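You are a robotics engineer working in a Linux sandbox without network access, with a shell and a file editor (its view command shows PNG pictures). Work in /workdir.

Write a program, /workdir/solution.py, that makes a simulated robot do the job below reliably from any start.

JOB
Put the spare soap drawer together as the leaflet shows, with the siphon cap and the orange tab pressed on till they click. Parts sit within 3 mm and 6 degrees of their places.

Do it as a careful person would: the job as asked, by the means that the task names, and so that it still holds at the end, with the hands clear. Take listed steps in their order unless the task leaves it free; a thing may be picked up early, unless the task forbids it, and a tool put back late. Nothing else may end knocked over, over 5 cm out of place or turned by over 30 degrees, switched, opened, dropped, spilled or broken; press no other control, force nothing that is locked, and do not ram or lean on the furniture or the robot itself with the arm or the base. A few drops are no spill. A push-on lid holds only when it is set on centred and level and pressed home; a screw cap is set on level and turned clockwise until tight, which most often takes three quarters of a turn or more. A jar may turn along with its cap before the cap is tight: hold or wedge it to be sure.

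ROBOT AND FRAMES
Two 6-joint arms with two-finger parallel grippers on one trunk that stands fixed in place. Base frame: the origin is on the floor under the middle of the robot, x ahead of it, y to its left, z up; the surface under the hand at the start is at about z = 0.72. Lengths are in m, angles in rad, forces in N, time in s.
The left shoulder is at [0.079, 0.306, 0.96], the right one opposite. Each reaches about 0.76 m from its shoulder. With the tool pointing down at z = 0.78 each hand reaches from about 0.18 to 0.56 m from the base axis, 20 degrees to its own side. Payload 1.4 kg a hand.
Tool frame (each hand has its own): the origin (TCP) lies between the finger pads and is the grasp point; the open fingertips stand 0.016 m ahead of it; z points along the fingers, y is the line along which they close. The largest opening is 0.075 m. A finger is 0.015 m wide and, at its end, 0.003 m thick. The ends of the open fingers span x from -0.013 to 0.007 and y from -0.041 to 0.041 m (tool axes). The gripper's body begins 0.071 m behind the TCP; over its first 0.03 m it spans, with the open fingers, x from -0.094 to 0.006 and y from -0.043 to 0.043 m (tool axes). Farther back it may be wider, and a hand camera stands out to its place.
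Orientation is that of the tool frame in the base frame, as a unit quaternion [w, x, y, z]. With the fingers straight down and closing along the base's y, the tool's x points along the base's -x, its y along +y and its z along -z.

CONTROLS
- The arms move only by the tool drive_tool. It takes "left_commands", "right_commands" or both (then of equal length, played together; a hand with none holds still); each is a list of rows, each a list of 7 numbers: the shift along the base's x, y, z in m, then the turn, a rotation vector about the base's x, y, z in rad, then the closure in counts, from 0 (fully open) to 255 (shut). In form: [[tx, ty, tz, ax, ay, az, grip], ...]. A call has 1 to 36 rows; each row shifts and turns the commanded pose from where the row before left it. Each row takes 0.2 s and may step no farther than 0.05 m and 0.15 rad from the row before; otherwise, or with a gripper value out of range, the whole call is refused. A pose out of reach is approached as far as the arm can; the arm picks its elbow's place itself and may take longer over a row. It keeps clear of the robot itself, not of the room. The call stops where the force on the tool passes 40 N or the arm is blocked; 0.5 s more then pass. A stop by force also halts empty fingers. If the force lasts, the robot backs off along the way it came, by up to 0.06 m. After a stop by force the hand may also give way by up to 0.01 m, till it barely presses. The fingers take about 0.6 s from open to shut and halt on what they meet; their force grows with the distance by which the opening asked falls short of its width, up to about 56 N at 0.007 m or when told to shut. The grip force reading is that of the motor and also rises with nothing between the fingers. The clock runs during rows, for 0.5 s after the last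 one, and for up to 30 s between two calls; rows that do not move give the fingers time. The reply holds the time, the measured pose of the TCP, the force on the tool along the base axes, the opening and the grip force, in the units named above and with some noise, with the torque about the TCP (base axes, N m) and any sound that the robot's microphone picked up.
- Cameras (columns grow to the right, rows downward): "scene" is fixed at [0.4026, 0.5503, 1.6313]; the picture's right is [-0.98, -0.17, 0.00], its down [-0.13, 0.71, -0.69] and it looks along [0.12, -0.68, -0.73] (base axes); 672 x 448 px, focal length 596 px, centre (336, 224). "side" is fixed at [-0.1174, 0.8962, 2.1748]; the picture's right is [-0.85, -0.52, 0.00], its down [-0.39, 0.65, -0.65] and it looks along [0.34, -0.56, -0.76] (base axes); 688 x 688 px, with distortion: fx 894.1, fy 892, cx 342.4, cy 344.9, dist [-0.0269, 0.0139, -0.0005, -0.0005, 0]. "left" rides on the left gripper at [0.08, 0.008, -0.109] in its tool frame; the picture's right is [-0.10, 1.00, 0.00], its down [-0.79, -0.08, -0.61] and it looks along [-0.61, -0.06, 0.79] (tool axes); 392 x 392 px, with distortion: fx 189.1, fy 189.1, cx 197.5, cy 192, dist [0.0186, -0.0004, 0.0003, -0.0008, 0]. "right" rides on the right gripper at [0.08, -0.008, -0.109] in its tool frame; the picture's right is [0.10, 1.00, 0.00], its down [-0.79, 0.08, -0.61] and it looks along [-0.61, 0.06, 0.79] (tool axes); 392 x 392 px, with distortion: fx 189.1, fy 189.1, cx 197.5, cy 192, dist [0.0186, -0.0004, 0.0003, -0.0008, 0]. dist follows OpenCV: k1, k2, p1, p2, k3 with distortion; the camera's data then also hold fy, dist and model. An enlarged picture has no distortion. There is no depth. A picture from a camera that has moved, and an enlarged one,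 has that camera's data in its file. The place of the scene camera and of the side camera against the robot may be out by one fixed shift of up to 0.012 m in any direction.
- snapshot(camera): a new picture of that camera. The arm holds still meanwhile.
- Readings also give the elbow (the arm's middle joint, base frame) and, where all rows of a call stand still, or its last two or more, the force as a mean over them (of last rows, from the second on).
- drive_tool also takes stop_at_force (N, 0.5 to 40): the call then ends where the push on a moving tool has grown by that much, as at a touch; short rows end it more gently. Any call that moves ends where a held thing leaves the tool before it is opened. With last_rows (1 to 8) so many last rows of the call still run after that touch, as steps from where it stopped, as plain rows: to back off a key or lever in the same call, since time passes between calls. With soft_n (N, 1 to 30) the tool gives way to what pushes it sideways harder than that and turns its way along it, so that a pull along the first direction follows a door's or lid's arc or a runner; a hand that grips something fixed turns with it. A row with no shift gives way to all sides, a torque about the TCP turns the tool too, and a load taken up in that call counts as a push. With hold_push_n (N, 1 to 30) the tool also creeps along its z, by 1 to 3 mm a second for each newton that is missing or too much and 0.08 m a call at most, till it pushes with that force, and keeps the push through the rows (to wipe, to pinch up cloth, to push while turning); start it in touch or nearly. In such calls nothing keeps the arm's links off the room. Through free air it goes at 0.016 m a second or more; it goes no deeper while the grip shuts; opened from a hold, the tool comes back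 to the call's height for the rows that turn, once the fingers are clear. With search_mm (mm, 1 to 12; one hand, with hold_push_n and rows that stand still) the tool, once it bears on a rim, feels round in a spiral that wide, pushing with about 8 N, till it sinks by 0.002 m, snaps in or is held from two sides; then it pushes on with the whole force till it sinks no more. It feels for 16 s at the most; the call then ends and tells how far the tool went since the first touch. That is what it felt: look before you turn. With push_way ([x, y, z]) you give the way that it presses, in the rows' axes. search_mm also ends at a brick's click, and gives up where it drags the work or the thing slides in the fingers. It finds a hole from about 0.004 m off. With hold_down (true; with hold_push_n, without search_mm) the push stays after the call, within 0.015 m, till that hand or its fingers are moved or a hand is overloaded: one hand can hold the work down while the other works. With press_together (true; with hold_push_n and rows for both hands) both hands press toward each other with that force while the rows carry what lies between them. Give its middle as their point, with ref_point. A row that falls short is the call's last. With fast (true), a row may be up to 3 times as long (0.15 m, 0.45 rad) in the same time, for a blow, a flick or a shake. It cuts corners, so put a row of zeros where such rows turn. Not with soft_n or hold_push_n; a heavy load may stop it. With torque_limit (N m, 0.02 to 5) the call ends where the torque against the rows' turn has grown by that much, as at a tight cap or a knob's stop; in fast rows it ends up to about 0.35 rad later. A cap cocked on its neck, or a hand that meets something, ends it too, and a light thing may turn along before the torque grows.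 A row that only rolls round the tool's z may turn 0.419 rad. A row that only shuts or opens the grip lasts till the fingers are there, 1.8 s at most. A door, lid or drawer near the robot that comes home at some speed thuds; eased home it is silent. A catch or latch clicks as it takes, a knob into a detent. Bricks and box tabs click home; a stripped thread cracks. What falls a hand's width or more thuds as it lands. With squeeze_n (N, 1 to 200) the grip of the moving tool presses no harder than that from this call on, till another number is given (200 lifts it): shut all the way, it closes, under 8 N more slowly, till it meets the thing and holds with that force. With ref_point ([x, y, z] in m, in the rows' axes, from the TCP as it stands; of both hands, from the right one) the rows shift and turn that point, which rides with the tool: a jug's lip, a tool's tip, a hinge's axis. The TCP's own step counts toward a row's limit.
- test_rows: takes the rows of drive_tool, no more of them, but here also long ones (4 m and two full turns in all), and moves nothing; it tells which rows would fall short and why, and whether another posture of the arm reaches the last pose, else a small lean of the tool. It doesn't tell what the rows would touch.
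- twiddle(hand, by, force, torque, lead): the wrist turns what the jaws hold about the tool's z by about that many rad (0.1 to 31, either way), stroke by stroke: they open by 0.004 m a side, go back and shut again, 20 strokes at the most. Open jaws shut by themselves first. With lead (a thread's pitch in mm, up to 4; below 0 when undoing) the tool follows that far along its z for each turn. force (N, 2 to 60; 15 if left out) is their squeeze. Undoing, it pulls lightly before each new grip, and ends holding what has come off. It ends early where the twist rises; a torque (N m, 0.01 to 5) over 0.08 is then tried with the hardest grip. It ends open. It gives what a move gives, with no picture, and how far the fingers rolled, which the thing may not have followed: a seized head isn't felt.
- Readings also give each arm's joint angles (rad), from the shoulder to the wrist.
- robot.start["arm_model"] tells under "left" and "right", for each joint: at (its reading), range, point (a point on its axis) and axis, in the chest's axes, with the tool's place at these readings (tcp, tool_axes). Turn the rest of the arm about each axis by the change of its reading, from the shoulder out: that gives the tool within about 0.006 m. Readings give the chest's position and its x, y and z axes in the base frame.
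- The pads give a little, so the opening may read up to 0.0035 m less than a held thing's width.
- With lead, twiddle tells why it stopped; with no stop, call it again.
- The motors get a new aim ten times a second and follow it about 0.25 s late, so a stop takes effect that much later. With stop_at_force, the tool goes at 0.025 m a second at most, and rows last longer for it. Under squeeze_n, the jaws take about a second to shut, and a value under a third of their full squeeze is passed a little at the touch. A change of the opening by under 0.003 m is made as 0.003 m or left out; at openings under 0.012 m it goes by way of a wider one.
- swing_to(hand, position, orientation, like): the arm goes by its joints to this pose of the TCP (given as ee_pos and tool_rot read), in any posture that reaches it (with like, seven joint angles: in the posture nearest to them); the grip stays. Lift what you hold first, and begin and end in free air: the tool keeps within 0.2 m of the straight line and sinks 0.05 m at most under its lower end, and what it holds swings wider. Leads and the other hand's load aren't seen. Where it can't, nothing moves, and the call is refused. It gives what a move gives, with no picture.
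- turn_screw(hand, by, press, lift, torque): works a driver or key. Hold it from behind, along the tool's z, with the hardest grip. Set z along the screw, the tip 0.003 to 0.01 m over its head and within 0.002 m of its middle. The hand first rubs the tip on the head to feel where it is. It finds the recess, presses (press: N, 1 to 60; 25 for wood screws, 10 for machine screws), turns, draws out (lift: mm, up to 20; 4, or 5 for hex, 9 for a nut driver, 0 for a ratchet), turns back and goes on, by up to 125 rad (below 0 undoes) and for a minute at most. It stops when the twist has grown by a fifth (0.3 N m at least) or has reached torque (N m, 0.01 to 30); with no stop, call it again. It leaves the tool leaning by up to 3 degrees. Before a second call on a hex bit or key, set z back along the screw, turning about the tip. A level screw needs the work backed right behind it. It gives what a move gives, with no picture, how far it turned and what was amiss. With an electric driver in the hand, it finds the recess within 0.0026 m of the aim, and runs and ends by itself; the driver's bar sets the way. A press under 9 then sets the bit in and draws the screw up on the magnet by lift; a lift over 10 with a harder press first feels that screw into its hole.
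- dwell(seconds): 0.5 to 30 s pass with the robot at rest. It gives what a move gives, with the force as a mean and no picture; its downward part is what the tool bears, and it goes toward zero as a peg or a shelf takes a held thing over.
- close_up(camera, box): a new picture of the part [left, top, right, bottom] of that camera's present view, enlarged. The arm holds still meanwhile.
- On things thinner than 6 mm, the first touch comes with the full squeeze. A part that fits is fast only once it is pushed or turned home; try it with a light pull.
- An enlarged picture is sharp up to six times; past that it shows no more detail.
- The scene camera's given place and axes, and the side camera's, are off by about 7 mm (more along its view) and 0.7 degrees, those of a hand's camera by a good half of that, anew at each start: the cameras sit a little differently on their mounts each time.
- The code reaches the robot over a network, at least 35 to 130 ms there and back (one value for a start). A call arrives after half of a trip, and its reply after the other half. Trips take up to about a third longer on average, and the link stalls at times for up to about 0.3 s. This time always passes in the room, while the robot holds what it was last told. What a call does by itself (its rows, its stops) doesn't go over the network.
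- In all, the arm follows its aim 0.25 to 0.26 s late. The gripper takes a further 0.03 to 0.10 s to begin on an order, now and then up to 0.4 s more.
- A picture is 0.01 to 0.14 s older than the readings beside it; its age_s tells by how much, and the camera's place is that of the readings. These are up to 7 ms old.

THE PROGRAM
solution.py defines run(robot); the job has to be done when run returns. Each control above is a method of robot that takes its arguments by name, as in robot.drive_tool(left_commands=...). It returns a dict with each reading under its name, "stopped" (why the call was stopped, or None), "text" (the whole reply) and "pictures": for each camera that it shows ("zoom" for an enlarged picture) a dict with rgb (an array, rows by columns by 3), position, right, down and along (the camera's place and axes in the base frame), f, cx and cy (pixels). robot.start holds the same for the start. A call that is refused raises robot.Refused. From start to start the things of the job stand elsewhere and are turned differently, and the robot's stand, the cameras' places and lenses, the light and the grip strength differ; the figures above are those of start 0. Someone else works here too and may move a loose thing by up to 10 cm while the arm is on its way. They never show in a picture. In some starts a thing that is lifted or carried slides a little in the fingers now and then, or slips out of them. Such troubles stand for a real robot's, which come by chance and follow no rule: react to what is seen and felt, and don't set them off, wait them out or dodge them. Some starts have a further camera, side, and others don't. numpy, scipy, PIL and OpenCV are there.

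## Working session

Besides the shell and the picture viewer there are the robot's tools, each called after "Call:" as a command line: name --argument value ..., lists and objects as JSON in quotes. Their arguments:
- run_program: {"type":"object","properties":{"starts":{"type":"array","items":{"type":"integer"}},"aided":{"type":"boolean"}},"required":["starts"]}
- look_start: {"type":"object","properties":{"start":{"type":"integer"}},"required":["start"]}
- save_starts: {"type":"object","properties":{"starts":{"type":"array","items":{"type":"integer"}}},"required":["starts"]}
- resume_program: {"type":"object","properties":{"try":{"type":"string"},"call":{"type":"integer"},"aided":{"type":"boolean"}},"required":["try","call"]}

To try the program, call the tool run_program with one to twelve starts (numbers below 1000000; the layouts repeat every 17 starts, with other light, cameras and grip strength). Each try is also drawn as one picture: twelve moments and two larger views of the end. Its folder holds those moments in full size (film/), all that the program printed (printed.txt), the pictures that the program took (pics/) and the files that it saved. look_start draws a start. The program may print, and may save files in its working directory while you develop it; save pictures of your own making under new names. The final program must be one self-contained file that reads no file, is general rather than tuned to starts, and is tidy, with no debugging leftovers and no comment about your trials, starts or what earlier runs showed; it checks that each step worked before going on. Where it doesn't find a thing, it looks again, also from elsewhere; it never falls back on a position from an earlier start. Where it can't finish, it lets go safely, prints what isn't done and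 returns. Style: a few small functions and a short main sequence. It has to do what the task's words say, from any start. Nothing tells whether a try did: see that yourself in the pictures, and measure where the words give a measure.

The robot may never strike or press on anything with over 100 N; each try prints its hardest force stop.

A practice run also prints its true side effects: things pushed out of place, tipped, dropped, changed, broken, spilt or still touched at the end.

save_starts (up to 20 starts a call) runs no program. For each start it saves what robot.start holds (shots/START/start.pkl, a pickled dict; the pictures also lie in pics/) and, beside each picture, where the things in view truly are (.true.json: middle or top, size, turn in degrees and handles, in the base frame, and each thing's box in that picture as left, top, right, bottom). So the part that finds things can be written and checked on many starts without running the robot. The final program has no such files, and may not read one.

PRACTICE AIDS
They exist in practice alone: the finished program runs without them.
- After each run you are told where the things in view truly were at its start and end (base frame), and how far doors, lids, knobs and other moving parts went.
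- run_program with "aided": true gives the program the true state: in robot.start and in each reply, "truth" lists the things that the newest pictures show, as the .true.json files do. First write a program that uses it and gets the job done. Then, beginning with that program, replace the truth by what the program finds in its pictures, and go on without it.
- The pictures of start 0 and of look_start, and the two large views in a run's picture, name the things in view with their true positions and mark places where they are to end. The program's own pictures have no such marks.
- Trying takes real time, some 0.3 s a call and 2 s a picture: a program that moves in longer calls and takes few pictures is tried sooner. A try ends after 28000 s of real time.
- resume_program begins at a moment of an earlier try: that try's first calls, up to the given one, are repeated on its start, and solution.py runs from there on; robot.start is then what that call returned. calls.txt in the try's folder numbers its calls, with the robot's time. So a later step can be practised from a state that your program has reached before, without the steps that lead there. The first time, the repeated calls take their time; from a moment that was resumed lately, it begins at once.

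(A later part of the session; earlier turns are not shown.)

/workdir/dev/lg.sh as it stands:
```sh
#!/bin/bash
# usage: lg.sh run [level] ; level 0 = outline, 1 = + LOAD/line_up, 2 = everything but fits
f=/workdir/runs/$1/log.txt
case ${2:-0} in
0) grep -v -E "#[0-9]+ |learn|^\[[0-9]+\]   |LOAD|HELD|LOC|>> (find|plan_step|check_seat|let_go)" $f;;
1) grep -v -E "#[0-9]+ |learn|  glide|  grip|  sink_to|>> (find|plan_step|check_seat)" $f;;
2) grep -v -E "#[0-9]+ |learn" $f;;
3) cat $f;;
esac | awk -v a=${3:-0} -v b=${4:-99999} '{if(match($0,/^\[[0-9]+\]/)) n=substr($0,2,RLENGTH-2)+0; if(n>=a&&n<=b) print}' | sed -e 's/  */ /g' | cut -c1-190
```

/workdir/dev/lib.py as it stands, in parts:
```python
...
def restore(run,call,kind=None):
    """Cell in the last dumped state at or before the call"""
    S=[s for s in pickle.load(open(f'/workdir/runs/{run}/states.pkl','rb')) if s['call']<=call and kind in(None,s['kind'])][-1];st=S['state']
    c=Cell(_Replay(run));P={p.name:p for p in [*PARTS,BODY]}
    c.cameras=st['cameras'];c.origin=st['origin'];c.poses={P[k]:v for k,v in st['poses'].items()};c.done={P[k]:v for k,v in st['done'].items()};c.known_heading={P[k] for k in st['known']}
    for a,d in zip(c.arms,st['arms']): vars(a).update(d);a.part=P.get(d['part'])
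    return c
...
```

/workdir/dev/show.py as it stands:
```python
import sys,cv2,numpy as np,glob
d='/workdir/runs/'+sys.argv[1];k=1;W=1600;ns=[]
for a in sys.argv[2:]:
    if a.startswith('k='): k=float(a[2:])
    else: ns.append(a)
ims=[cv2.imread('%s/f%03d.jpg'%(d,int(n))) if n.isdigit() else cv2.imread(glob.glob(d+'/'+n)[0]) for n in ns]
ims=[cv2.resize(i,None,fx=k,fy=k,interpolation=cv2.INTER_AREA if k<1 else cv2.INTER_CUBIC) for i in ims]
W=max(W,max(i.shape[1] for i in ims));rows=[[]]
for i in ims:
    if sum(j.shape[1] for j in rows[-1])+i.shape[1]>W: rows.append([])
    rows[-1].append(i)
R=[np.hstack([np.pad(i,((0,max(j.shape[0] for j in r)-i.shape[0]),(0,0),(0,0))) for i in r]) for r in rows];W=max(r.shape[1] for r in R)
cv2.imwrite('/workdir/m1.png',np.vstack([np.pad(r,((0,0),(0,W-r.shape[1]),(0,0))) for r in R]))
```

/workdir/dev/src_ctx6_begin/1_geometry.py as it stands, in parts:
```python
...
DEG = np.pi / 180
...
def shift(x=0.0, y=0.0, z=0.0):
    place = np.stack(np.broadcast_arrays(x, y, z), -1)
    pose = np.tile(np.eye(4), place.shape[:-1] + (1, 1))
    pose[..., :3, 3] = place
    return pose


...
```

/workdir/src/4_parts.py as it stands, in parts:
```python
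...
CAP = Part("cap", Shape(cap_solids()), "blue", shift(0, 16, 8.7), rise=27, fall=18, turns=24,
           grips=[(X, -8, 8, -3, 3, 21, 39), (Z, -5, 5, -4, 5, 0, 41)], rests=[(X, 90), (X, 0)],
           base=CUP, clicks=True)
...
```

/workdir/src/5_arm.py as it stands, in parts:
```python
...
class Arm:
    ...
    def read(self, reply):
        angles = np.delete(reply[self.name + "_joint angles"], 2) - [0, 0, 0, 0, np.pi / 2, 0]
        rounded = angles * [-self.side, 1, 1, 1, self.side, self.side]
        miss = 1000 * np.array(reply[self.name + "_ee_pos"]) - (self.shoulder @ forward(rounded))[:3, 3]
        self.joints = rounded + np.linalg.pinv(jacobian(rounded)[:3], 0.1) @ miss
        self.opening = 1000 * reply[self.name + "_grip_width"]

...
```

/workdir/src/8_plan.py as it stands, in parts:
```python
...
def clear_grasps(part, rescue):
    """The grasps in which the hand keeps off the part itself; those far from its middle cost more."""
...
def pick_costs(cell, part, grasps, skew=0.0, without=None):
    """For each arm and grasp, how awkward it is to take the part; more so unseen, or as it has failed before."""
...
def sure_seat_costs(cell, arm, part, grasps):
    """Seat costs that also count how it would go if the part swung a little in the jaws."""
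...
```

View /workdir/m1.png

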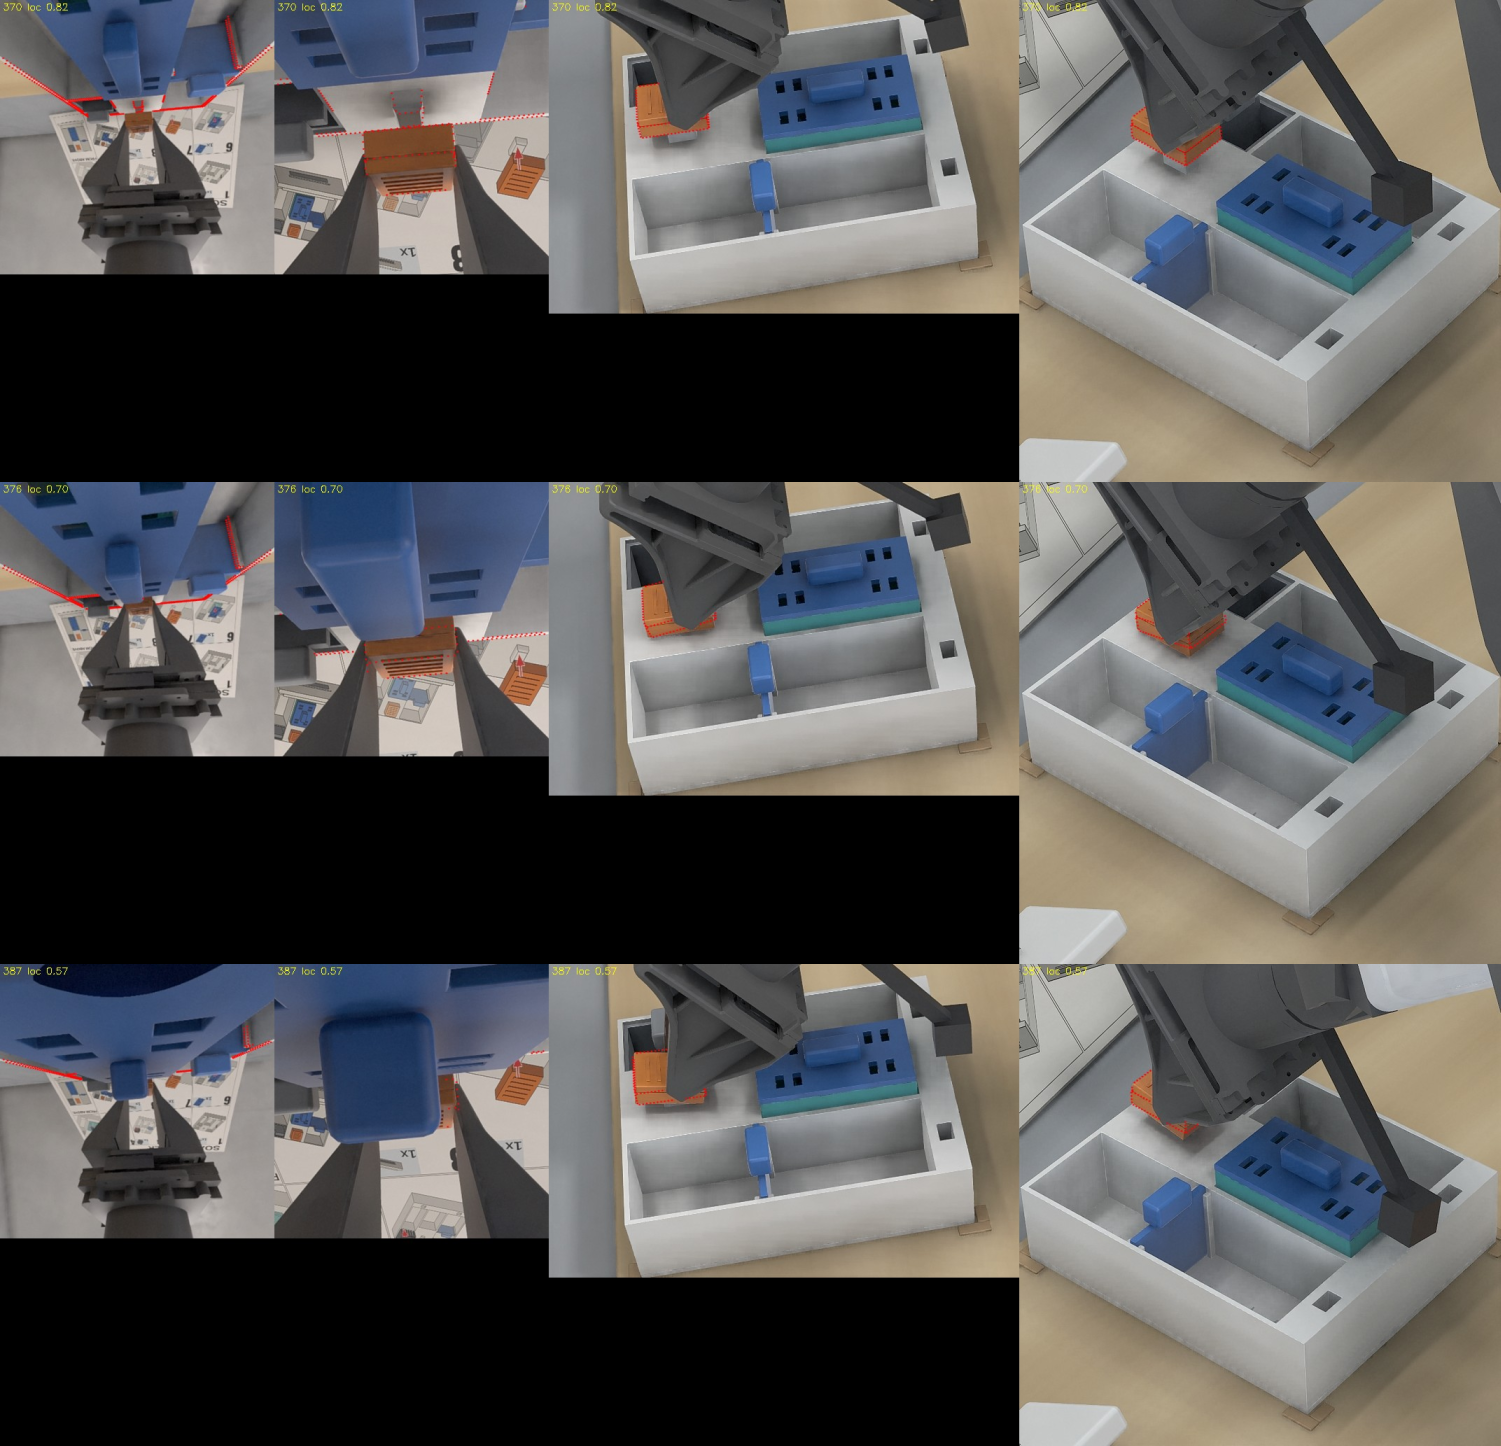

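```bash
cd /workdir; dev/lg.sh 025_start24 2 675 800 | grep -v -E "grip |>> (plan|check_seat|let_go)" | cut -c1-130 | awk '!/glide/||NR>45' | head -64
```

```text
[675] << check_seat tab MISFIT [-0.2 0.2 0.3 0.5 -0.6 -0.1]
[675] ADV panel t=2670
[677] >> check_heading panel
[679] >> take
[691] sink_to calls 3 by -3.6 short 0.4
[693] >> drag left
[695] sink_to calls 1 by 1.6 short -1.4
[699] >> find drawer body
[705] << find drawer body [ -0.74 -10.33 30.37] err [ -0.74 -10.33 0.37] 0.4
[705] ADV panel t=2808
[707] << plan_step left tilt 15 w 14.0 cost 9.7 [-324.42 -166.34 0. ] q [-0.23 1.18 0.78 1.22 0.3 -1.6 ]
[707] >> take
[719] sink_to calls 3 by 3.7 short -2.2
[725] sink_to calls 3 by -1.7 short 0.1
[729] HELD f484 0.90 0.90 [-0.1 0.2 0.2 0.5 0.2 0.1] open 13.7
[729] >> set_down left
[735] HELD f486 0.91 0.91 [ 0.1 0.1 -1.3 0.2 -0. 0.1] open 13.7
[740] sink_to calls 3 by -7.2 short 5.3
[743] ADV panel t=2962
[746] >> find panel
[751] << find panel [-325.64 -165.68 34.52] err [ 0.65 -14.04 0.52] 0.9
[751] >> check_heading panel
[753] << plan_step left tilt 18 w 14.0 cost 2.9 None q [0.09 0.44 2.01 0.54 0.3 0.97]
[753] >> take
[762] sink_to calls 0 by 1.3 short -1.3
[764] glide calls 1 by [0.9 5.3 7.9] miss [-0.3 -2.8 2. -0.2 0.1 -0.1]
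[765] glide calls 1 by [ 0.3 2.8 -9. ] miss [ 0.6 -4.7 -1.9 -0.8 -0. -0.1]
[766] sink_to calls 1 by 1.9 short -0.3
[769] glide calls 1 by [ 0. 0. 25.] miss [ 0.2 -3.8 -0.9 -0.8 0.1 -0.1]
[770] HELD f504 0.88 0.88 [-0.1 0.2 -0.5 1.1 -0.3 -0.4] open 13.3
[770] >> seat left
[771] glide calls 1 by [ 0. 0. 55.] miss [-0.2 -1.6 -3.9 -0.9 0. 0. ]
[774] HELD f505 0.89 0.89 [-0. -0. 0.5 -0.1 0.2 0.1] open 13.3
[777] LOC f511 0.61/0.84/0.84 0.84 [-2.7 -1. -0.8 -0.2 0.2 -0.2 -0.2 -0.1 0.5 -0. 0. -0. ]
[777] LOAD panel vs entry [-3.3 -0.1 48. -0.2 0.8 0.2]
[778] glide calls 1 by [ 0.2 -2.6 -9.4] miss [ 2.3 1.3 1. 0.3 -0. -0.4]
[778] sink_to calls 0 by 6.5 short -6.5
[790] sink_to calls 1 by 9.9 short -6.9
[793] line_up calls 15 miss 0.13 h 7.9 q [-0.45 0.91 0.98 1.1 -0.22 -0.9 ]
[794] HELD f512 0.91 0.91 [ 0.3 0.1 -0.6 -0.2 -0.1 0.1] open 13.3
[797] LOC f517 0.83/0.83/0.83 0.83 [-0.6 0.5 -0.4 -0.1 0.1 -0.1 -0.1 -0.1 0.6 -0. 0.1 -0. ]
[797] LOAD panel vs entry [-0.2 0.8 35.8 1. -0.3 0. ]
[798] glide calls 1 by [ 0.6 0.7 -31.5] miss [ 1.6 1.6 22.7 1.2 -0.5 -0. ]
```

```bash
cd /workdir; dev/lg.sh 025_start24 2 693 699 | cut -c1-130; dev/lg.sh 025_start24 2 798 825 | cut -c1-130; dev/lg.sh 025_start24 2 1040 1076 | cut -c1-130 | grep -v -E "HELD|LOC"; python3 dev/show.py 025_start24 517 523 k=0.7
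```

```text
[693] grip calls 1 0 ->3.0
[693] >> drag left
[694] glide calls 1 by [0. 3.5 9.6] miss [-0.5 1.8 -1.6 0.6 -0.1 0. ]
[695] sink_to calls 1 by 1.6 short -1.4
[696] glide calls 1 by [ 0.7 29.5 6.5] miss [ -5. -16.8 3.2 -4.2 0.7 0.5]
[697] glide calls 1 by [ 5. 13.5 -16.9] miss [ -1.7 -15.4 0.4 -3.5 0.4 -0.1]
[697] >> let_go left
[698] grip calls 1 21 ->20.7
[699] glide calls 1 by [ 0. 0. 35.] miss [-0.9 0.6 1.4 0.1 0.3 0.1]
[699] >> find drawer body
[798] glide calls 1 by [ 0.6 0.7 -31.5] miss [ 1.6 1.6 22.7 1.2 -0.5 -0. ]
[801] sink_to calls 3 by -35.7 short 34.9
[803] bear calls 2 3 moved [-0.2 1.3 1.4 0.2 -0.1 -0.2]
[804] HELD f518 0.90 0.90 [ 0.1 0.1 -0.6 -0.2 0.8 0. ] open 13.3
[807] LOC f523 0.83/0.83/0.83 0.83 [ 0.9 -0.2 -0.3 -0.1 0.1 0. -0.1 -0. 0.5 0. 0.1 0. ]
[807] LOAD panel vs entry [ 0.5 5.3 27.5 1.4 0.1 0. ]
[808] sink_to calls 1 by 19.1 short -1.8
[811] line_up calls 4 miss 0.87 h 8.3 q [-0.44 0.9 0.98 1.1 -0.24 -0.91]
[812] HELD f524 0.90 0.90 [ 0.1 0.1 -0.5 -0. -0.1 0. ] open 13.3
[815] LOC f529 0.83/0.83/0.83 0.83 [-0.1 0.1 0.2 0. -0. 0. -0. -0. 0.4 0. 0. 0. ]
[815] LOAD panel vs entry [ 0.6 0.2 35.4 1. -0.4 -0.2]
[816] glide calls 1 by [ -0.1 1.2 -31.1] miss [ 2.2 1.7 22.6 1.2 -0.7 -0.1]
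[819] sink_to calls 3 by -35.6 short 34.9
[821] bear calls 2 3 moved [-0.6 2.2 1.2 0.3 -0.1 -0.4]
[822] HELD f530 0.90 0.90 [ 0. -0. -0.5 -0.1 0.8 -0.1] open 13.3
[825] LOC f535 0.82/0.82/0.82 0.82 [-0.2 -1. -0. 0. -0. 0.1 -0. -0. 0.4 0. 0.1 0. ]
[825] LOAD panel vs entry [ 1.6 4.5 27.5 1.3 0.1 -0.4]
[1040] LOAD panel vs entry [ 7.5 -8.8 51.1 -0.8 -1.5 -0.6]
[1041] glide calls 1 by [ -7.6 5. -11.6] miss [ 3.9 -4.5 -1.6 -1.1 -1.2 -0.8]
[1042] sink_to calls 1 by 9.1 short -2.6
[1054] sink_to calls 1 by 17.6 short 0.4
[1058] line_up calls 17 miss 0.61 h 3.4 q [-0.44 0.96 0.9 1.15 -0.26 -0.91]
[1062] LOAD panel vs entry [-2.1 -1.5 31.4 0. -0.4 -0. ]
[1063] glide calls 1 by [ 2.6 1.8 -27.2] miss [-0.6 0.3 -0. -0.3 -0.4 0.1]
[1064] sink_to calls 1 by -13.0 short -0.3
[1068] LOAD panel vs entry [-0.3 -1.3 -9.5 -1.3 -0. -0. ]
[1069] glide calls 1 by [ 0.3 -0.2 -12.1] miss [ 0.7 -0.7 1. -0.6 -0.3 0.1]
[1069] >> let_go left
[1070] grip calls 1 32 ->32.6
[1071] glide calls 1 by [ 0. 0. 35.] miss [ 0.3 1.8 -1.2 0.5 -0.3 0.1]
[1071] >> check_seat left panel
[1075] << check_seat panel MISFIT [ 0.3 -0.2 -0.1 1.2 -0. 0. ]
real 4190 s, cpu 416, 1076 calls
```

View /workdir/m1.png

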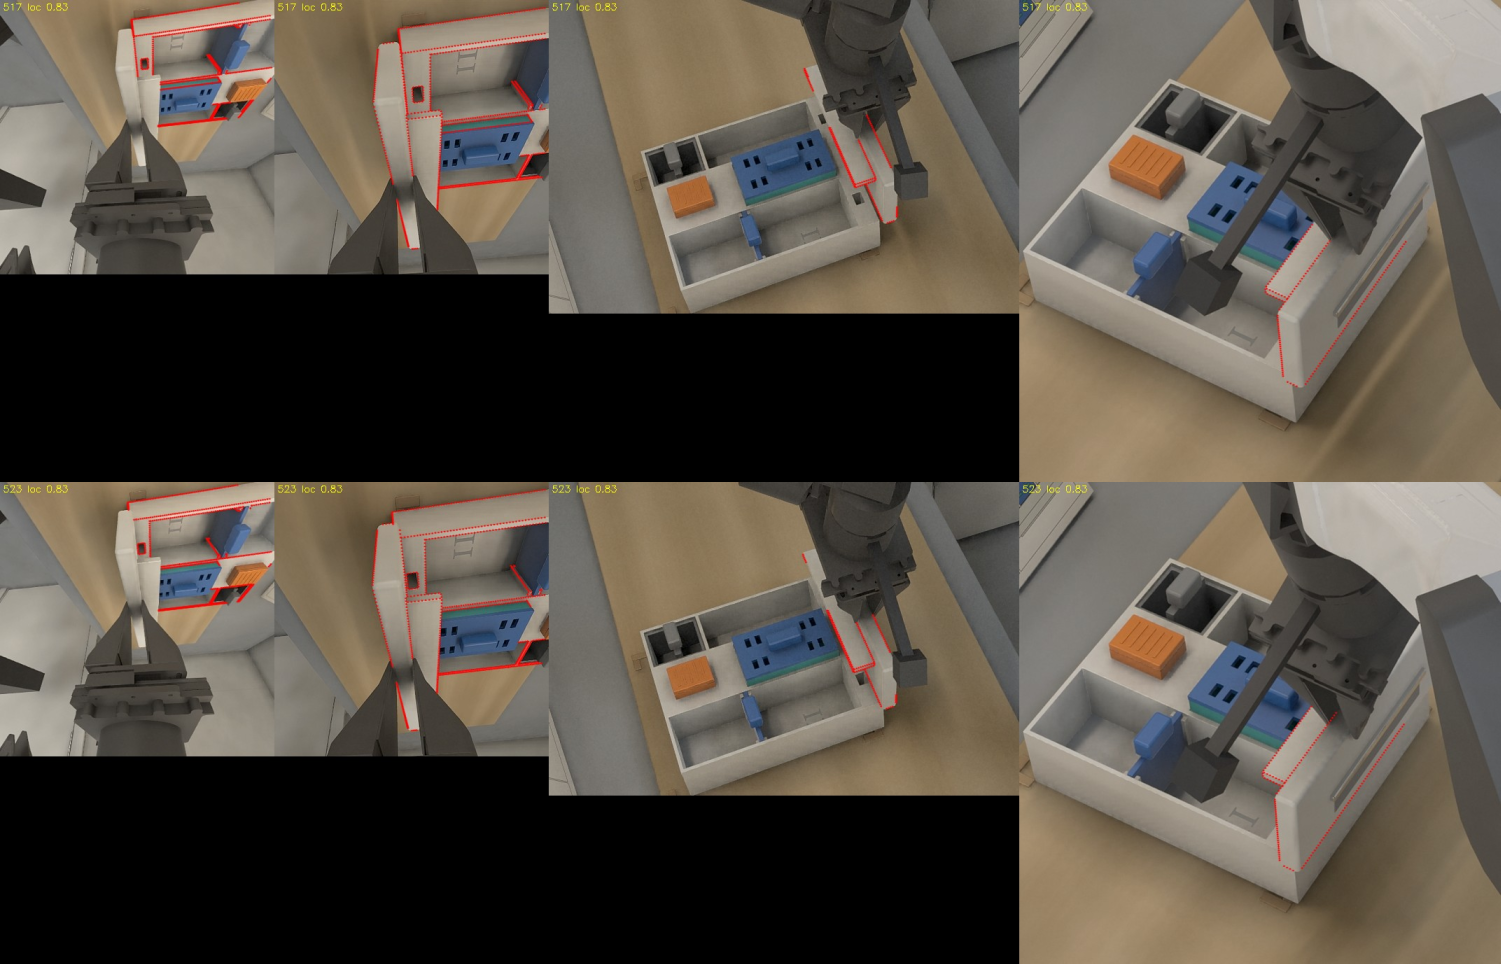

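```bash
cd /workdir; dev/lg.sh 025_start24 1 248 480 | grep -E "plan_step|HELD|set_down|find|seat " | cut -c1-120 | head -34; echo; dev/lg.sh 025_start9 1 233 410 | grep -E "plan_step|HELD|find|seat " | cut -c1-120 | head -24
```

```text
[248] << check_seat cup MISFIT [ 0.6 0.4 0. -0.1 -0. 0. ]
[251] << plan_step right tilt 11 w 16.0 cost 10.1 [ 271.15 -116.55 8. ] q [ 0.68 1.21 0.83 0.91 -0.06 -0.34]
[264] HELD f203 0.75/0.75/0.78 0.78 [-0.2 0.1 0. -0.1 0.4 -0.1] open 14.8
[264] >> set_down right
[269] HELD f208 0.80 0.80 [-0.2 -0. 0.5 0. -0.4 0.1] open 14.8
[279] << plan_step right tilt 9 w 41.0 cost 10.3 [ 291.25 -127.11 8. ] q [ 0.14 1.11 1.04 0.83 -0.03 -0.16]
[293] HELD f223 0.95 0.95 [ 0.8 -0. 0.8 0.2 0.6 -0.3] open 40.3
[293] >> set_down right
[298] HELD f228 0.96 0.96 [ 0.1 -0. -0.2 0.1 0.1 -0. ] open 40.3
[308] << plan_step right tilt 15 w 41.0 cost 10.2 [302.87 -92.37 8. ] q [ 0.09 0.96 1.33 0.58 -0. 0.01]
[325] HELD f244 0.96 0.96 [-0.4 -0.1 0.5 0. -0.4 0.1] open 40.3
[325] >> set_down right
[331] HELD f249 0.96 0.96 [-0. -0. 0.1 0. -0. 0. ] open 40.3
[341] << plan_step right tilt 15 w 41.0 cost 10.0 [ 302.9 -131.94 8. ] q [ 0.09 1.08 1.09 0.72 -0.11 -0.41]
[355] HELD f264 0.95 0.95 [-0.3 -0.1 0.5 0.2 -0.2 -0.2] open 40.3
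[355] >> set_down right
[360] HELD f269 0.96 0.96 [ 0. -0. -0.1 0.1 0. -0. ] open 40.3
[370] << plan_step right tilt 15 w 41.0 cost 10.2 [ 315.16 -137.36 8. ] q [ 0.08 0.93 1.4 0.56 -0.09 -0.31]
[384] HELD f284 0.96 0.96 [ 0.3 -0.1 0.6 0.2 0.1 -0.1] open 40.3
[384] >> set_down right
[389] HELD f289 0.96 0.96 [-0. -0. -0. 0.1 -0. 0. ] open 40.3
[399] << plan_step right tilt 15 w 41.0 cost 10.1 [ 305.79 -121.32 8. ] q [ 0.05 0.91 1.43 0.54 -0.08 -0.27]
[413] HELD f304 0.96 0.96 [-0.3 -0.1 0.5 0.3 -0.2 -0.3] open 40.3
[413] >> set_down right
[418] HELD f309 0.96 0.96 [ 0. -0. 0. 0.1 -0. -0. ] open 40.3
[428] << plan_step right tilt 15 w 41.0 cost 9.9 [175.76 -95.48 8. ] q [ 0.07 0.97 1.32 0.6 -0.09 -0.32]
[446] HELD f325 0.96 0.96 [-0.4 0. 0.6 -0. -0.2 0.1] open 40.3
[446] >> set_down right
[451] HELD f330 0.96 0.96 [-0. 0. 0.1 0. 0. 0. ] open 40.3
[459] << plan_step right tilt 15 w 16.0 cost 8.9 None q [ 0.12 1.12 1.12 0.87 0.25 -1.73]
[473] HELD f344 0.90 0.90 [ 0.6 -0. -0.9 0.2 -1.3 -0.6] open 14.4
[473] >> seat right
[476] HELD f345 0.95 0.95 [ 0.2 0. -0.1 0. -0.6 -0.1] open 14.4

[233] << check_seat cup MISFIT [-0. 0.2 0.1 -0. 0. -0. ]
[250] HELD f182 0.90 0.90 [-0.2 0.2 -0.4 -0.8 -0.2 0.2] open 13.4
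[255] HELD f185 0.90 0.90 [ 0. -0. -0. 0. -0. -0.] open 13.4
[286] HELD f199 0.84 0.84 [-0.2 0.1 -0.9 0.1 0.8 0.3] open 13.4
[292] HELD f201 0.83 0.83 [ 0.6 0.2 -0.6 -0.2 -2. -0.4] open 13.4
[316] HELD f212 0.85 0.85 [ 0.6 0.1 -1.8 -0.2 -1.3 -0.1] open 13.4
[321] HELD f214 0.81 0.81 [ 0.3 0.4 -0.9 0.2 -0.1 -0.1] open 13.4
[348] HELD f226 0.87 0.87 [ 0.1 0.1 -1.9 -0.5 0.3 -0.1] open 13.4
[355] HELD f228 0.88 0.88 [-0.2 0. 0.1 0.1 -0.4 -0.1] open 13.4
[377] << find panel [-250.58 -29.48 13.63] err [ 0.34 -2.31 0.63] 0.1
[377] << plan_step left tilt 4 w 16.0 cost 10.4 [-323.94 -163.91 8. ] q [-0.24 1.24 0.81 1.1 -0.06 1.31]
[393] HELD f260 0.94 0.94 [ 0.3 -0. 0.1 0. 0.7 -0. ] open 14.3
[399] HELD f264 0.92 0.92 [-0.5 -0. 0.4 0. 0.5 0.1] open 14.3
```

```bash
cd /workdir; cat > /tmp/t.py <<'EOF'
exec(open('dev/lib.py').read())
run='025_start24'
for call in (279,308,341,370):
    c=restore(run,call,'adv');T=c.poses[CAP];g=clear_grasps(CAP,False)
    seats=np.array([sure_seat_costs(c,a,CAP,g) for a in c.arms]);picks=pick_costs(c,CAP,g)
    print(call,T[:3,3],T[:3,2],T[2,:3],'min',picks.min(1),seats.min(1),(picks+seats).min(1))
    for dz in (1,2):
        c.poses[CAP]=shift(z=dz)@T;print('  dz',dz,(pick_costs(c,CAP,g)+seats).min(1))
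    if call==279:
        t=np.round(np.arccos(-g.poses[:,2,2])/DEG);cam=np.sign(g.poses[:,2,0])
        for s in (0,1):
          for cs in (-1,1): print('seat',s,cs,[(int(a),round(float(seats[s][(t==a)&(cam==cs)].min()),1)) for a in np.unique(t)[1::2] if ((t==a)&(cam==cs)).any() and seats[s][(t==a)&(cam==cs)].min()<99])
        for cs in (-1,1): print('pick',cs,[(int(a),round(float(picks[1][(t==a)&(cam==cs)&(g.widths<20)].min()),1)) for a in np.unique(t)[1::2] if ((t==a)&(cam==cs)&(g.widths<20)).any() and picks[1][(t==a)&(cam==cs)&(g.widths<20)].min()<99])
EOF
python3 /tmp/t.py; dev/lg.sh 025_start24 3 298 308 | grep -v has_left | cut -c1-120
```

```text
279 [ 269.8  -115.76    4.55] [ 0.98 -0.2   0.  ] [-0.  1.  0.] min [ inf 2.53] [0.49 0.93] [inf inf]
  dz 1 [inf inf]
  dz 2 [ inf 5.24]
seat 0 -1 [(27, 2.4), (33, 0.7), (39, 0.6), (45, 1.0), (51, 1.0), (57, 1.3), (63, 1.6), (69, 1.7), (75, 3.4)]
seat 0 1 [(39, 3.2)]
seat 1 -1 [(39, 2.7), (45, 1.1), (51, 1.0), (57, 1.3), (63, 1.4), (69, 1.4), (75, 3.4)]
seat 1 1 []
pick -1 []
pick 1 []
308 [ 291.79 -128.07    5.58] [ 1.   -0.07  0.  ] [0. 1. 0.] min [ inf 2.13] [0.49 0.93] [inf inf]
  dz 1 [ inf 5.16]
  dz 2 [ inf 4.61]
341 [303.09 -93.21   5.71] [ 0.87 -0.49  0.  ] [0. 1. 0.] min [inf 2.1] [0.49 0.93] [inf inf]
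  dz 1 [ inf 5.35]
  dz 2 [ inf 4.78]
370 [ 303.09 -133.05    5.52] [ 0.91 -0.41  0.  ] [-0.  1.  0.] min [ inf 2.15] [0.49 0.93] [inf inf]
  dz 1 [ inf 5.29]
  dz 2 [ inf 4.66]
[298] HELD f228 0.96 0.96 [ 0.1 -0. -0.2 0.1 0.1 -0. ] open 40.3
[299] glide calls 1 by [ 1.2 0.1 -71.1] miss [-0.5 -0.1 0.1 -0.1 -0. -0.1]
[300] glide calls 1 by [ 0.5 0.1 -10.1] miss [ 0.2 -0.4 -1.7 -0.4 -0.1 0.1]
[303] sink_to calls 3 by -2.3 short 1.4
[303] >> let_go right
[304] grip calls 1 59 ->59.6
[305] glide calls 1 by [ 0. 0. 35.] miss [ 0.3 -0.9 -0.7 0. -0.1 -0. ]
[306] #229 sight search cap 0.94 58 [ 0.4 -2.4 -2.4 -0. -0.1 4.1]
[306] ADV cap t=1337
[308] >> plan_step cap
[308] << plan_step right tilt 15 w 41.0 cost 10.2 [302.87 -92.37 8. ] q [ 0.09 0.96 1.33 0.58 -0. 0.01]
[308] >> take
```

```bash
cd /workdir; dev/lg.sh 025_start9 3 355 372 | grep -v has_left | cut -c1-120 | head -14; dev/lg.sh 025_start9 3 795 960 | grep -E "plan_step l|plan_step r|sight|sink|grip|Try|<< find|CATCH" | cut -c1-120 | head -60
```

```text
[355] CATCHUP [ 0.23 -0.04 3.95] [-0.01 0.05 -1.23 0.52 -0.01 -0. ]
[355] HELD f228 0.88 0.88 [-0.2 0. 0.1 0.1 -0.4 -0.1] open 13.4
[356] glide calls 1 by [ -0.4 -4.1 -38.5] miss [-0.4 -2.9 -4.9 -0.5 0.1 -0.2]
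[357] glide calls 1 by [ 0.4 2.9 -5.1] miss [-0.4 2.1 6.3 0.5 0.3 -0.3]
[360] sink_to calls 3 by -10.3 short 3.5
[360] >> let_go left
[361] grip calls 1 32 ->32.5
[362] glide calls 1 by [ 0. 0. 35.] miss [ 0.3 -0.7 -2.3 0. 0. -0. ]
[363] #229 sight search panel 0.51 238 [ 0.3 7.4 5.5 0.1 -0.1 -5.1]
[363] ADV cap t=1397
[367] #232 examine search panel 0.32 593 [-12.1 -12.7 2.2 1.1 1. 4.4]
[367] #233 examine search panel 0.33 282 [ 3.5 20.8 -1.5 -0. -0.6 3.3]
[367] >> find panel
[372] #234 examine search panel 0.42 836 [-16.7 -2.2 3. -4.4 -0.1 0.5]
[799] << plan_step left tilt 64 w 14.0 cost 3.1 None q [-0.12 0.85 2.4 -1.19 0.43 1.6 ]
[804] grip calls 1 30.0 ->30.0
[805] #536 sight search panel 0.89 262 [ 3.1 -0.2 0.5 -0.2 -1.7 -3.7]
[807] #537 sight search panel 0.86 278 [ 1.7 -0.3 -0.5 0. -1.9 -3.5]
[812] sink_to calls 3 by -17.3 short 14.9
[813] #538 sight search panel 0.54 262 [ 6.6 4. -0.8 0.2 -1.8 -3.1]
[818] sink_to calls 3 by -18.2 short 16.2
[819] #539 sight search panel 0.54 262 [ 4.6 5.1 0.2 0.3 -1.9 -3.3]
[824] sink_to calls 3 by -17.7 short 16.1
[825] #540 sight search panel 0.56 265 [ 4.6 4.2 -1.2 0.3 -1.9 -3.4]
[830] sink_to calls 3 by -18.5 short 16.7
[831] #541 sight search panel 0.56 260 [ 5. 2.4 -0.6 0. -1.7 -3.4]
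[836] sink_to calls 3 by -18.8 short 17.2
[837] #542 sight search panel 0.55 262 [ 4.9 2.9 1. 0.2 -1.9 -3.3]
[838] grip calls 1 0 ->0.0
[839] grip calls 1 30.0 ->29.4
Trying again: the fingers did not close on the panel as planned.
[853] << find panel [-238.05 -4.96 13.58] err [ 1.04 -0.44 0.58] 0.5
[855] << plan_step left tilt 75 w 14.0 cost 6.4 None q [-0.37 1.11 2.18 -1.45 0.41 -1.51]
[860] grip calls 1 30.0 ->30.0
[861] #568 sight search panel 0.91 277 [ 1.1 -1.4 -2.3 0.2 -1.1 -3.8]
[863] #569 sight search panel 0.90 241 [ 1.5 0.1 0. -0. -0.5 -3. ]
[868] sink_to calls 3 by -24.0 short 20.7
[869] #570 sight search panel 0.84 234 [ 2.9 14.4 -3.9 1.3 0.4 0.8]
Trying again: the panel is not where it was.
[882] << find panel [-239.8 8.5 13.57] err [0.97 0.09 0.57] -0.1
[884] << plan_step left tilt 75 w 14.0 cost 5.9 None q [-0.33 1.11 2.12 -1.39 0.43 -1.5 ]
[889] grip calls 1 30.0 ->30.0
[890] #596 sight search panel 0.90 291 [ 0.5 -1.7 -2.1 0.1 -0.8 -3.6]
[892] #597 sight search panel 0.90 253 [ 2. 1.5 -0.2 0.3 -1. -3.4]
[897] sink_to calls 3 by -23.9 short 20.5
[898] #598 sight search panel 0.88 215 [-5.7 12.8 -5.5 0. -0.2 -1.3]
Trying again: the panel is not where it was.
[911] << find panel [-243.29 23.61 13.59] err [0.26 0.33 0.59] 0.0
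[913] << plan_step left tilt 75 w 14.0 cost 5.6 None q [-0.33 1.13 2.04 -1.32 0.46 -1.49]
[918] grip calls 1 30.0 ->30.0
[919] #624 sight search panel 0.91 290 [ 0.4 -1.4 -2.2 0.2 -0.9 -3.6]
[921] #625 sight search panel 0.92 252 [ 2.5 0.4 -0.4 0.2 -0.9 -3.9]
[926] sink_to calls 3 by -24.4 short 20.2
[927] #626 sight search panel 0.83 220 [ 0.4 14.5 -5.3 0.9 -1.1 -2.9]
Trying again: the panel is not where it was.
[941] << find panel [-245.73 39.93 13.69] err [ 0.71 -0.23 0.69] -0.1
[943] << plan_step left tilt 63 w 14.0 cost 3.1 None q [-0.13 0.92 2.09 -0.93 0.43 1.66]
[948] grip calls 1 30.0 ->30.0
[949] #652 sight search panel 0.90 278 [ 0.2 -0.7 0.5 0. -1.7 -3.5]
[951] #653 sight search panel 0.76 260 [ 5.3 0.4 0.1 0.5 -1.7 -3.7]
[956] sink_to calls 3 by 2.0 short -1.3
[957] #654 sight search panel 0.85 280 [ 2.6 0.8 -1. -0.2 -2. -3.7]
[959] sink_to calls 0 by 1.1 short -1.1
[960] #655 sight search panel 0.85 283 [ 1.7 -0. -1. -0.3 -1.9 -3.2]
```

```bash
cd /workdir; f(){ grep -B$3 -A$4 "$2" runs/$1/log.txt | grep -v has_left | sed 's/  */ /g' | cut -c1-120; echo; }; f 025_start25 "sieve is not where" 9 0;  grep "<< find sieve" runs/025_start25/log.txt; grep "plan_step.*\[ *-\?[0-9.]* .*\] q" runs/025_start25/log.txt | head -1; f 025_start25 "panel is not where" 12 0; f 025_start5 "did not close on the cap" 12 0; f 025_start5 "cap is not where" 9 0;  f 025_start19 "too near" 6 0
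```

```text
[147] grip calls 1 40.0 ->40.3
[148] #105 sight search sieve 0.85 248 [ 0.6 0.6 -0.4 -0.1 -0.3 3.7]
[149] glide calls 1 by [ 1.9 -2.6 -3.6] miss [ 0.7 0.7 -0.3 -0.2 -0.2 -0.2]
[150] #106 sight search sieve 0.41 248 [-0.5 -0.3 0.3 -0. -0.1 5.4]
Trying again: the sieve is not where it was.

[67] << find sieve [-336.35   -2.93   32.16] err [-0.62  3.36  1.16] 179.4
[157] << find sieve [-131.04   31.26   31.79] err [0.13 0.58 0.79] -0.7
[112] << plan_step left tilt 36 w 40.8 cost 7.5 [-133.64  -29.66    0.  ] q [ 0.06  1.12  1.01  0.57 -0.52 -0.83]
[648] glide calls 1 by [ 4.7 -3. 1.5] miss [ 1.4 0.7 -0.1 0.3 -0.3 -0.1]
[649] glide calls 1 by [-1.4 -0.7 -6.9] miss [ 0.9 2.6 6. 1. -0. -0.2]
[652] sink_to calls 3 by -6.0 short 5.4
[653] #533 sight search panel 0.78 132 [ 6. -1.5 -0.1 0. -0.2 0.4]
[654] glide calls 1 by [ 6.1 -4.7 1.5] miss [-0.1 0.2 -0.4 0.3 0. -0.2]
[655] glide calls 1 by [ 0.1 -0.2 -6.6] miss [ 0.5 1.2 3.9 0.7 -0.1 -0.2]
[658] sink_to calls 3 by -3.9 short 3.4
[659] #534 sight search panel 0.69 126 [ 2.1 -5.1 1.3 0. 0.2 2.1]
[660] glide calls 1 by [ 2.2 -6.1 4.9] miss [-0.4 0.8 0.7 0.2 -0.2 0.2]
[661] glide calls 1 by [ 0.4 -0.8 -7.7] miss [-0.4 0.2 0.6 0.1 0.2 -0. ]
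[661] sink_to calls 0 by -0.6 short 0.6
[662] #535 sight search panel 0.37 149 [ 2.5 -1.5 -1.1 0.1 0.1 1. ]
Trying again: the panel is not where it was.

[348] sink_to calls 3 by 4.1 short -1.6
[349] #252 sight search cap 0.89 80 [ 1. 2.5 -0.8 0. 0. 3.8]
[350] glide calls 1 by [ 2.7 31.5 7.8] miss [ -2.6 -31. -10.1 -7.3 -1.1 0.3]
[351] glide calls 1 by [ 2.6 31. 3.1] miss [ -2.5 -30.6 -4.2 -7.6 -2.4 1. ]
[354] sink_to calls 3 by 4.2 short -1.3
[355] #253 sight search cap 0.91 80 [ 0.7 1.4 -0.4 0.1 -0. 4. ]
[356] glide calls 1 by [ 2.7 31.6 7.9] miss [ -2.6 -31.4 -10.6 -7.6 -1.8 1. ]
[357] glide calls 1 by [ 2.6 31.4 3.6] miss [ -2.5 -31.9 -4.6 -7.6 -2.2 1.2]
[359] sink_to calls 2 by 4.6 short -1.2
[360] #254 sight search cap 0.89 80 [ 0.4 -0.3 -0.6 0.1 -0. 4. ]
[361] grip calls 1 0 ->0.0
[362] grip calls 1 32.0 ->32.0
Trying again: the fingers did not close on the cap as planned.

[414] grip calls 1 32.0 ->32.0
[415] #290 sight search cap 0.95 69 [-5.4 -4.8 -1.2 -0. -0.1 4.5]
[416] glide calls 1 by [ -1.1 8. -48.9] miss [-3.8 -8.2 3.3 -1.1 -0. 0.2]
[417] #291 sight search cap 0.89 90 [ 1.8 -2. -0.8 -0.1 -0.1 3.9]
[418] glide calls 1 by [ 6.2 7.4 -27.1] miss [-3.1 -8. 3.7 -0.6 0.8 -0. ]
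[419] glide calls 1 by [ 3.1 8. -10.7] miss [-3.9 -8.2 0.8 -1.1 0.1 0.2]
[419] sink_to calls 0 by -0.8 short 0.8
[420] #292 sight search cap 0.44 83 [ 0. 0.4 0.2 -0. 0. 3.7]
Trying again: the cap is not where it was.

[404] grip calls 1 44.0 ->44.2
[405] #294 sight search tab 0.85 124 [ 0.6 -0.4 -0.4 0.3 -0.3 4.7]
[406] TEXT ["right OOR: row 6 (row 6: the arm would meet the robot's body; short by 0.004 m and 0.0 rad)"]
Trying again: the right arm came too near the robot itself.
```

```bash
cd /workdir; dev/lg.sh 025_start5 3 292 346 | grep -v -E "has_left|examine" | cut -c1-120 | grep -E "plan_step r|plan_step l|glide|sight|find|sink" | tail -16;  dev/lg.sh 025_start5 0 362 470 | grep -E "plan_step|find"; dev/lg.sh 025_start25 3 627 647 | grep -E "plan_step |sight|glide"; dev/lg.sh 025_start19 0 397 415 | grep plan_step; python3 - <<'EOF'
import cv2,numpy as np
r=lambda s,n:cv2.imread('runs/025_start%d/f%03d.jpg'%(s,n))
a=[r(25,105),r(25,106),r(25,532),r(25,535)];b=[r(5,249),r(5,252),r(5,291),r(5,292)]
cv2.imwrite('m1.png',cv2.resize(np.vstack([np.hstack(a),np.hstack(b)]),None,fx=.85,fy=.85,interpolation=cv2.INTER_AREA))
EOF
```

```text
[320] #239 sight search cap 0.91 92 [-2.2 -7.3 -2. 0.1 0.5 -5.9]
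[322] << plan_step right tilt 14 w 16.0 cost 8.2 None q [ 0.12 1.39 0.54 1.2 -0.22 1.32]
[323] glide calls 1 by [ 0. 0. 45.] miss [-1.4 -2.2 -3.1 -0.2 0.1 0.1]
[329] #248 sight search cap 0.90 91 [4.7 7.4 4.7 0. 0.1 2.2]
[330] glide calls 1 by [ 4.5 5.3 -7.8] miss [ -4.2 -40.4 -29.8 -9. 0.5 0.2]
[331] #249 sight search cap 0.91 92 [2. 1.8 0. 0.1 0.1 3.9]
[332] glide calls 1 by [ 5.8 40.8 6.9] miss [ -5.9 -43.1 -10.5 -9.4 0.3 0.7]
[334] glide calls 2 by [ 5.9 43.1 3.5] miss [ -6.3 -42.4 -4.6 -9.2 -0.9 0.4]
[337] sink_to calls 3 by 4.6 short -1.8
[338] #250 sight search cap 0.91 79 [-0.8 -1.8 -1. 0.1 0. 4.1]
[339] glide calls 1 by [ 3. 31.5 7.9] miss [ -2.6 -30.9 -10.7 -7.5 -1.2 0.7]
[340] glide calls 1 by [ 2.6 30.9 3.7] miss [ -2.9 -30.4 -4.8 -7.3 -1.7 0.6]
[342] sink_to calls 2 by 4.8 short -1.3
[343] #251 sight search cap 0.91 79 [ 0.3 0.8 -0.5 0.1 0. 4.1]
[344] glide calls 1 by [ 2.9 31.6 7.8] miss [ -2.3 -29.3 -10.3 -7.5 -1.6 0.7]
[345] glide calls 1 by [ 2.3 29.3 3.3] miss [ -2. -28.6 -4.1 -7.4 -1.6 0.7]
[371] << find cap [ 270.55 -152.25 7.89] err [ -0.3 -70.15 -0.11] 267.2
[373] << plan_step right tilt 1 w 16.0 cost 10.1 [ 215.03 -128.21 8. ] q [0.02 1.26 0.74 1.08 0.05 1.4 ]
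[409] << plan_step right tilt 18 w 16.0 cost 4.7 None q [-0.22 1.21 0.92 0.95 0.32 -1.61]
[428] << find cap [ 232.84 -156.84 7.84] err [ -0.09 -69.5 -0.16] 89.5
[430] << plan_step right tilt 23 w 16.0 cost 4.4 None q [-0.24 1.15 1.1 0.85 0.42 -1.59]
[627] >> plan_step panel
[627] << plan_step left tilt 66 w 14.0 cost 9.6 [147.78 -64.02 0. ] q [-0.29 0.95 1.65 -0.64 0.21 0.12]
[633] #529 sight search panel 0.67 149 [ 0.9 3.9 0.2 0. -0.2 3.8]
[634] glide calls 1 by [ 1.1 4.8 -28.3] miss [-0.2 -1.1 -1. -0.2 0.1 -0.2]
[635] #530 sight search panel 0.60 95 [ 6.9 -2. 4.3 -0. 0.2 -1.1]
[636] glide calls 1 by [ 8.5 -0.1 -17.7] miss [0.4 0.5 2. 0.1 0.2 0.1]
[637] glide calls 1 by [-0.4 -0.5 -9. ] miss [ 1.4 3.8 8.7 1.6 -0.2 -0.2]
[641] #531 sight search panel 0.84 118 [-0.3 -2.3 3.9 0. 0. 4. ]
[642] glide calls 1 by [-2.3 -7.5 3.3] miss [ 0.9 0.3 -1.2 0.5 0.1 0. ]
[643] glide calls 1 by [-0.9 -0.3 -5.8] miss [ 1.5 1.2 4.9 0.6 -0.2 -0.4]
[647] #532 sight search panel 0.79 138 [ 6.4 -0.1 -1.1 0.2 -0.5 0.7]
[399] << plan_step right tilt 41 w 28.0 cost 2.9 None q [ 0.62 0.4 2.72 -0.62 -0.34 -0.46]
[409] << plan_step right tilt 44 w 28.0 cost 3.0 None q [ 0.61 0.44 2.72 -0.72 -0.36 -0.44]
```

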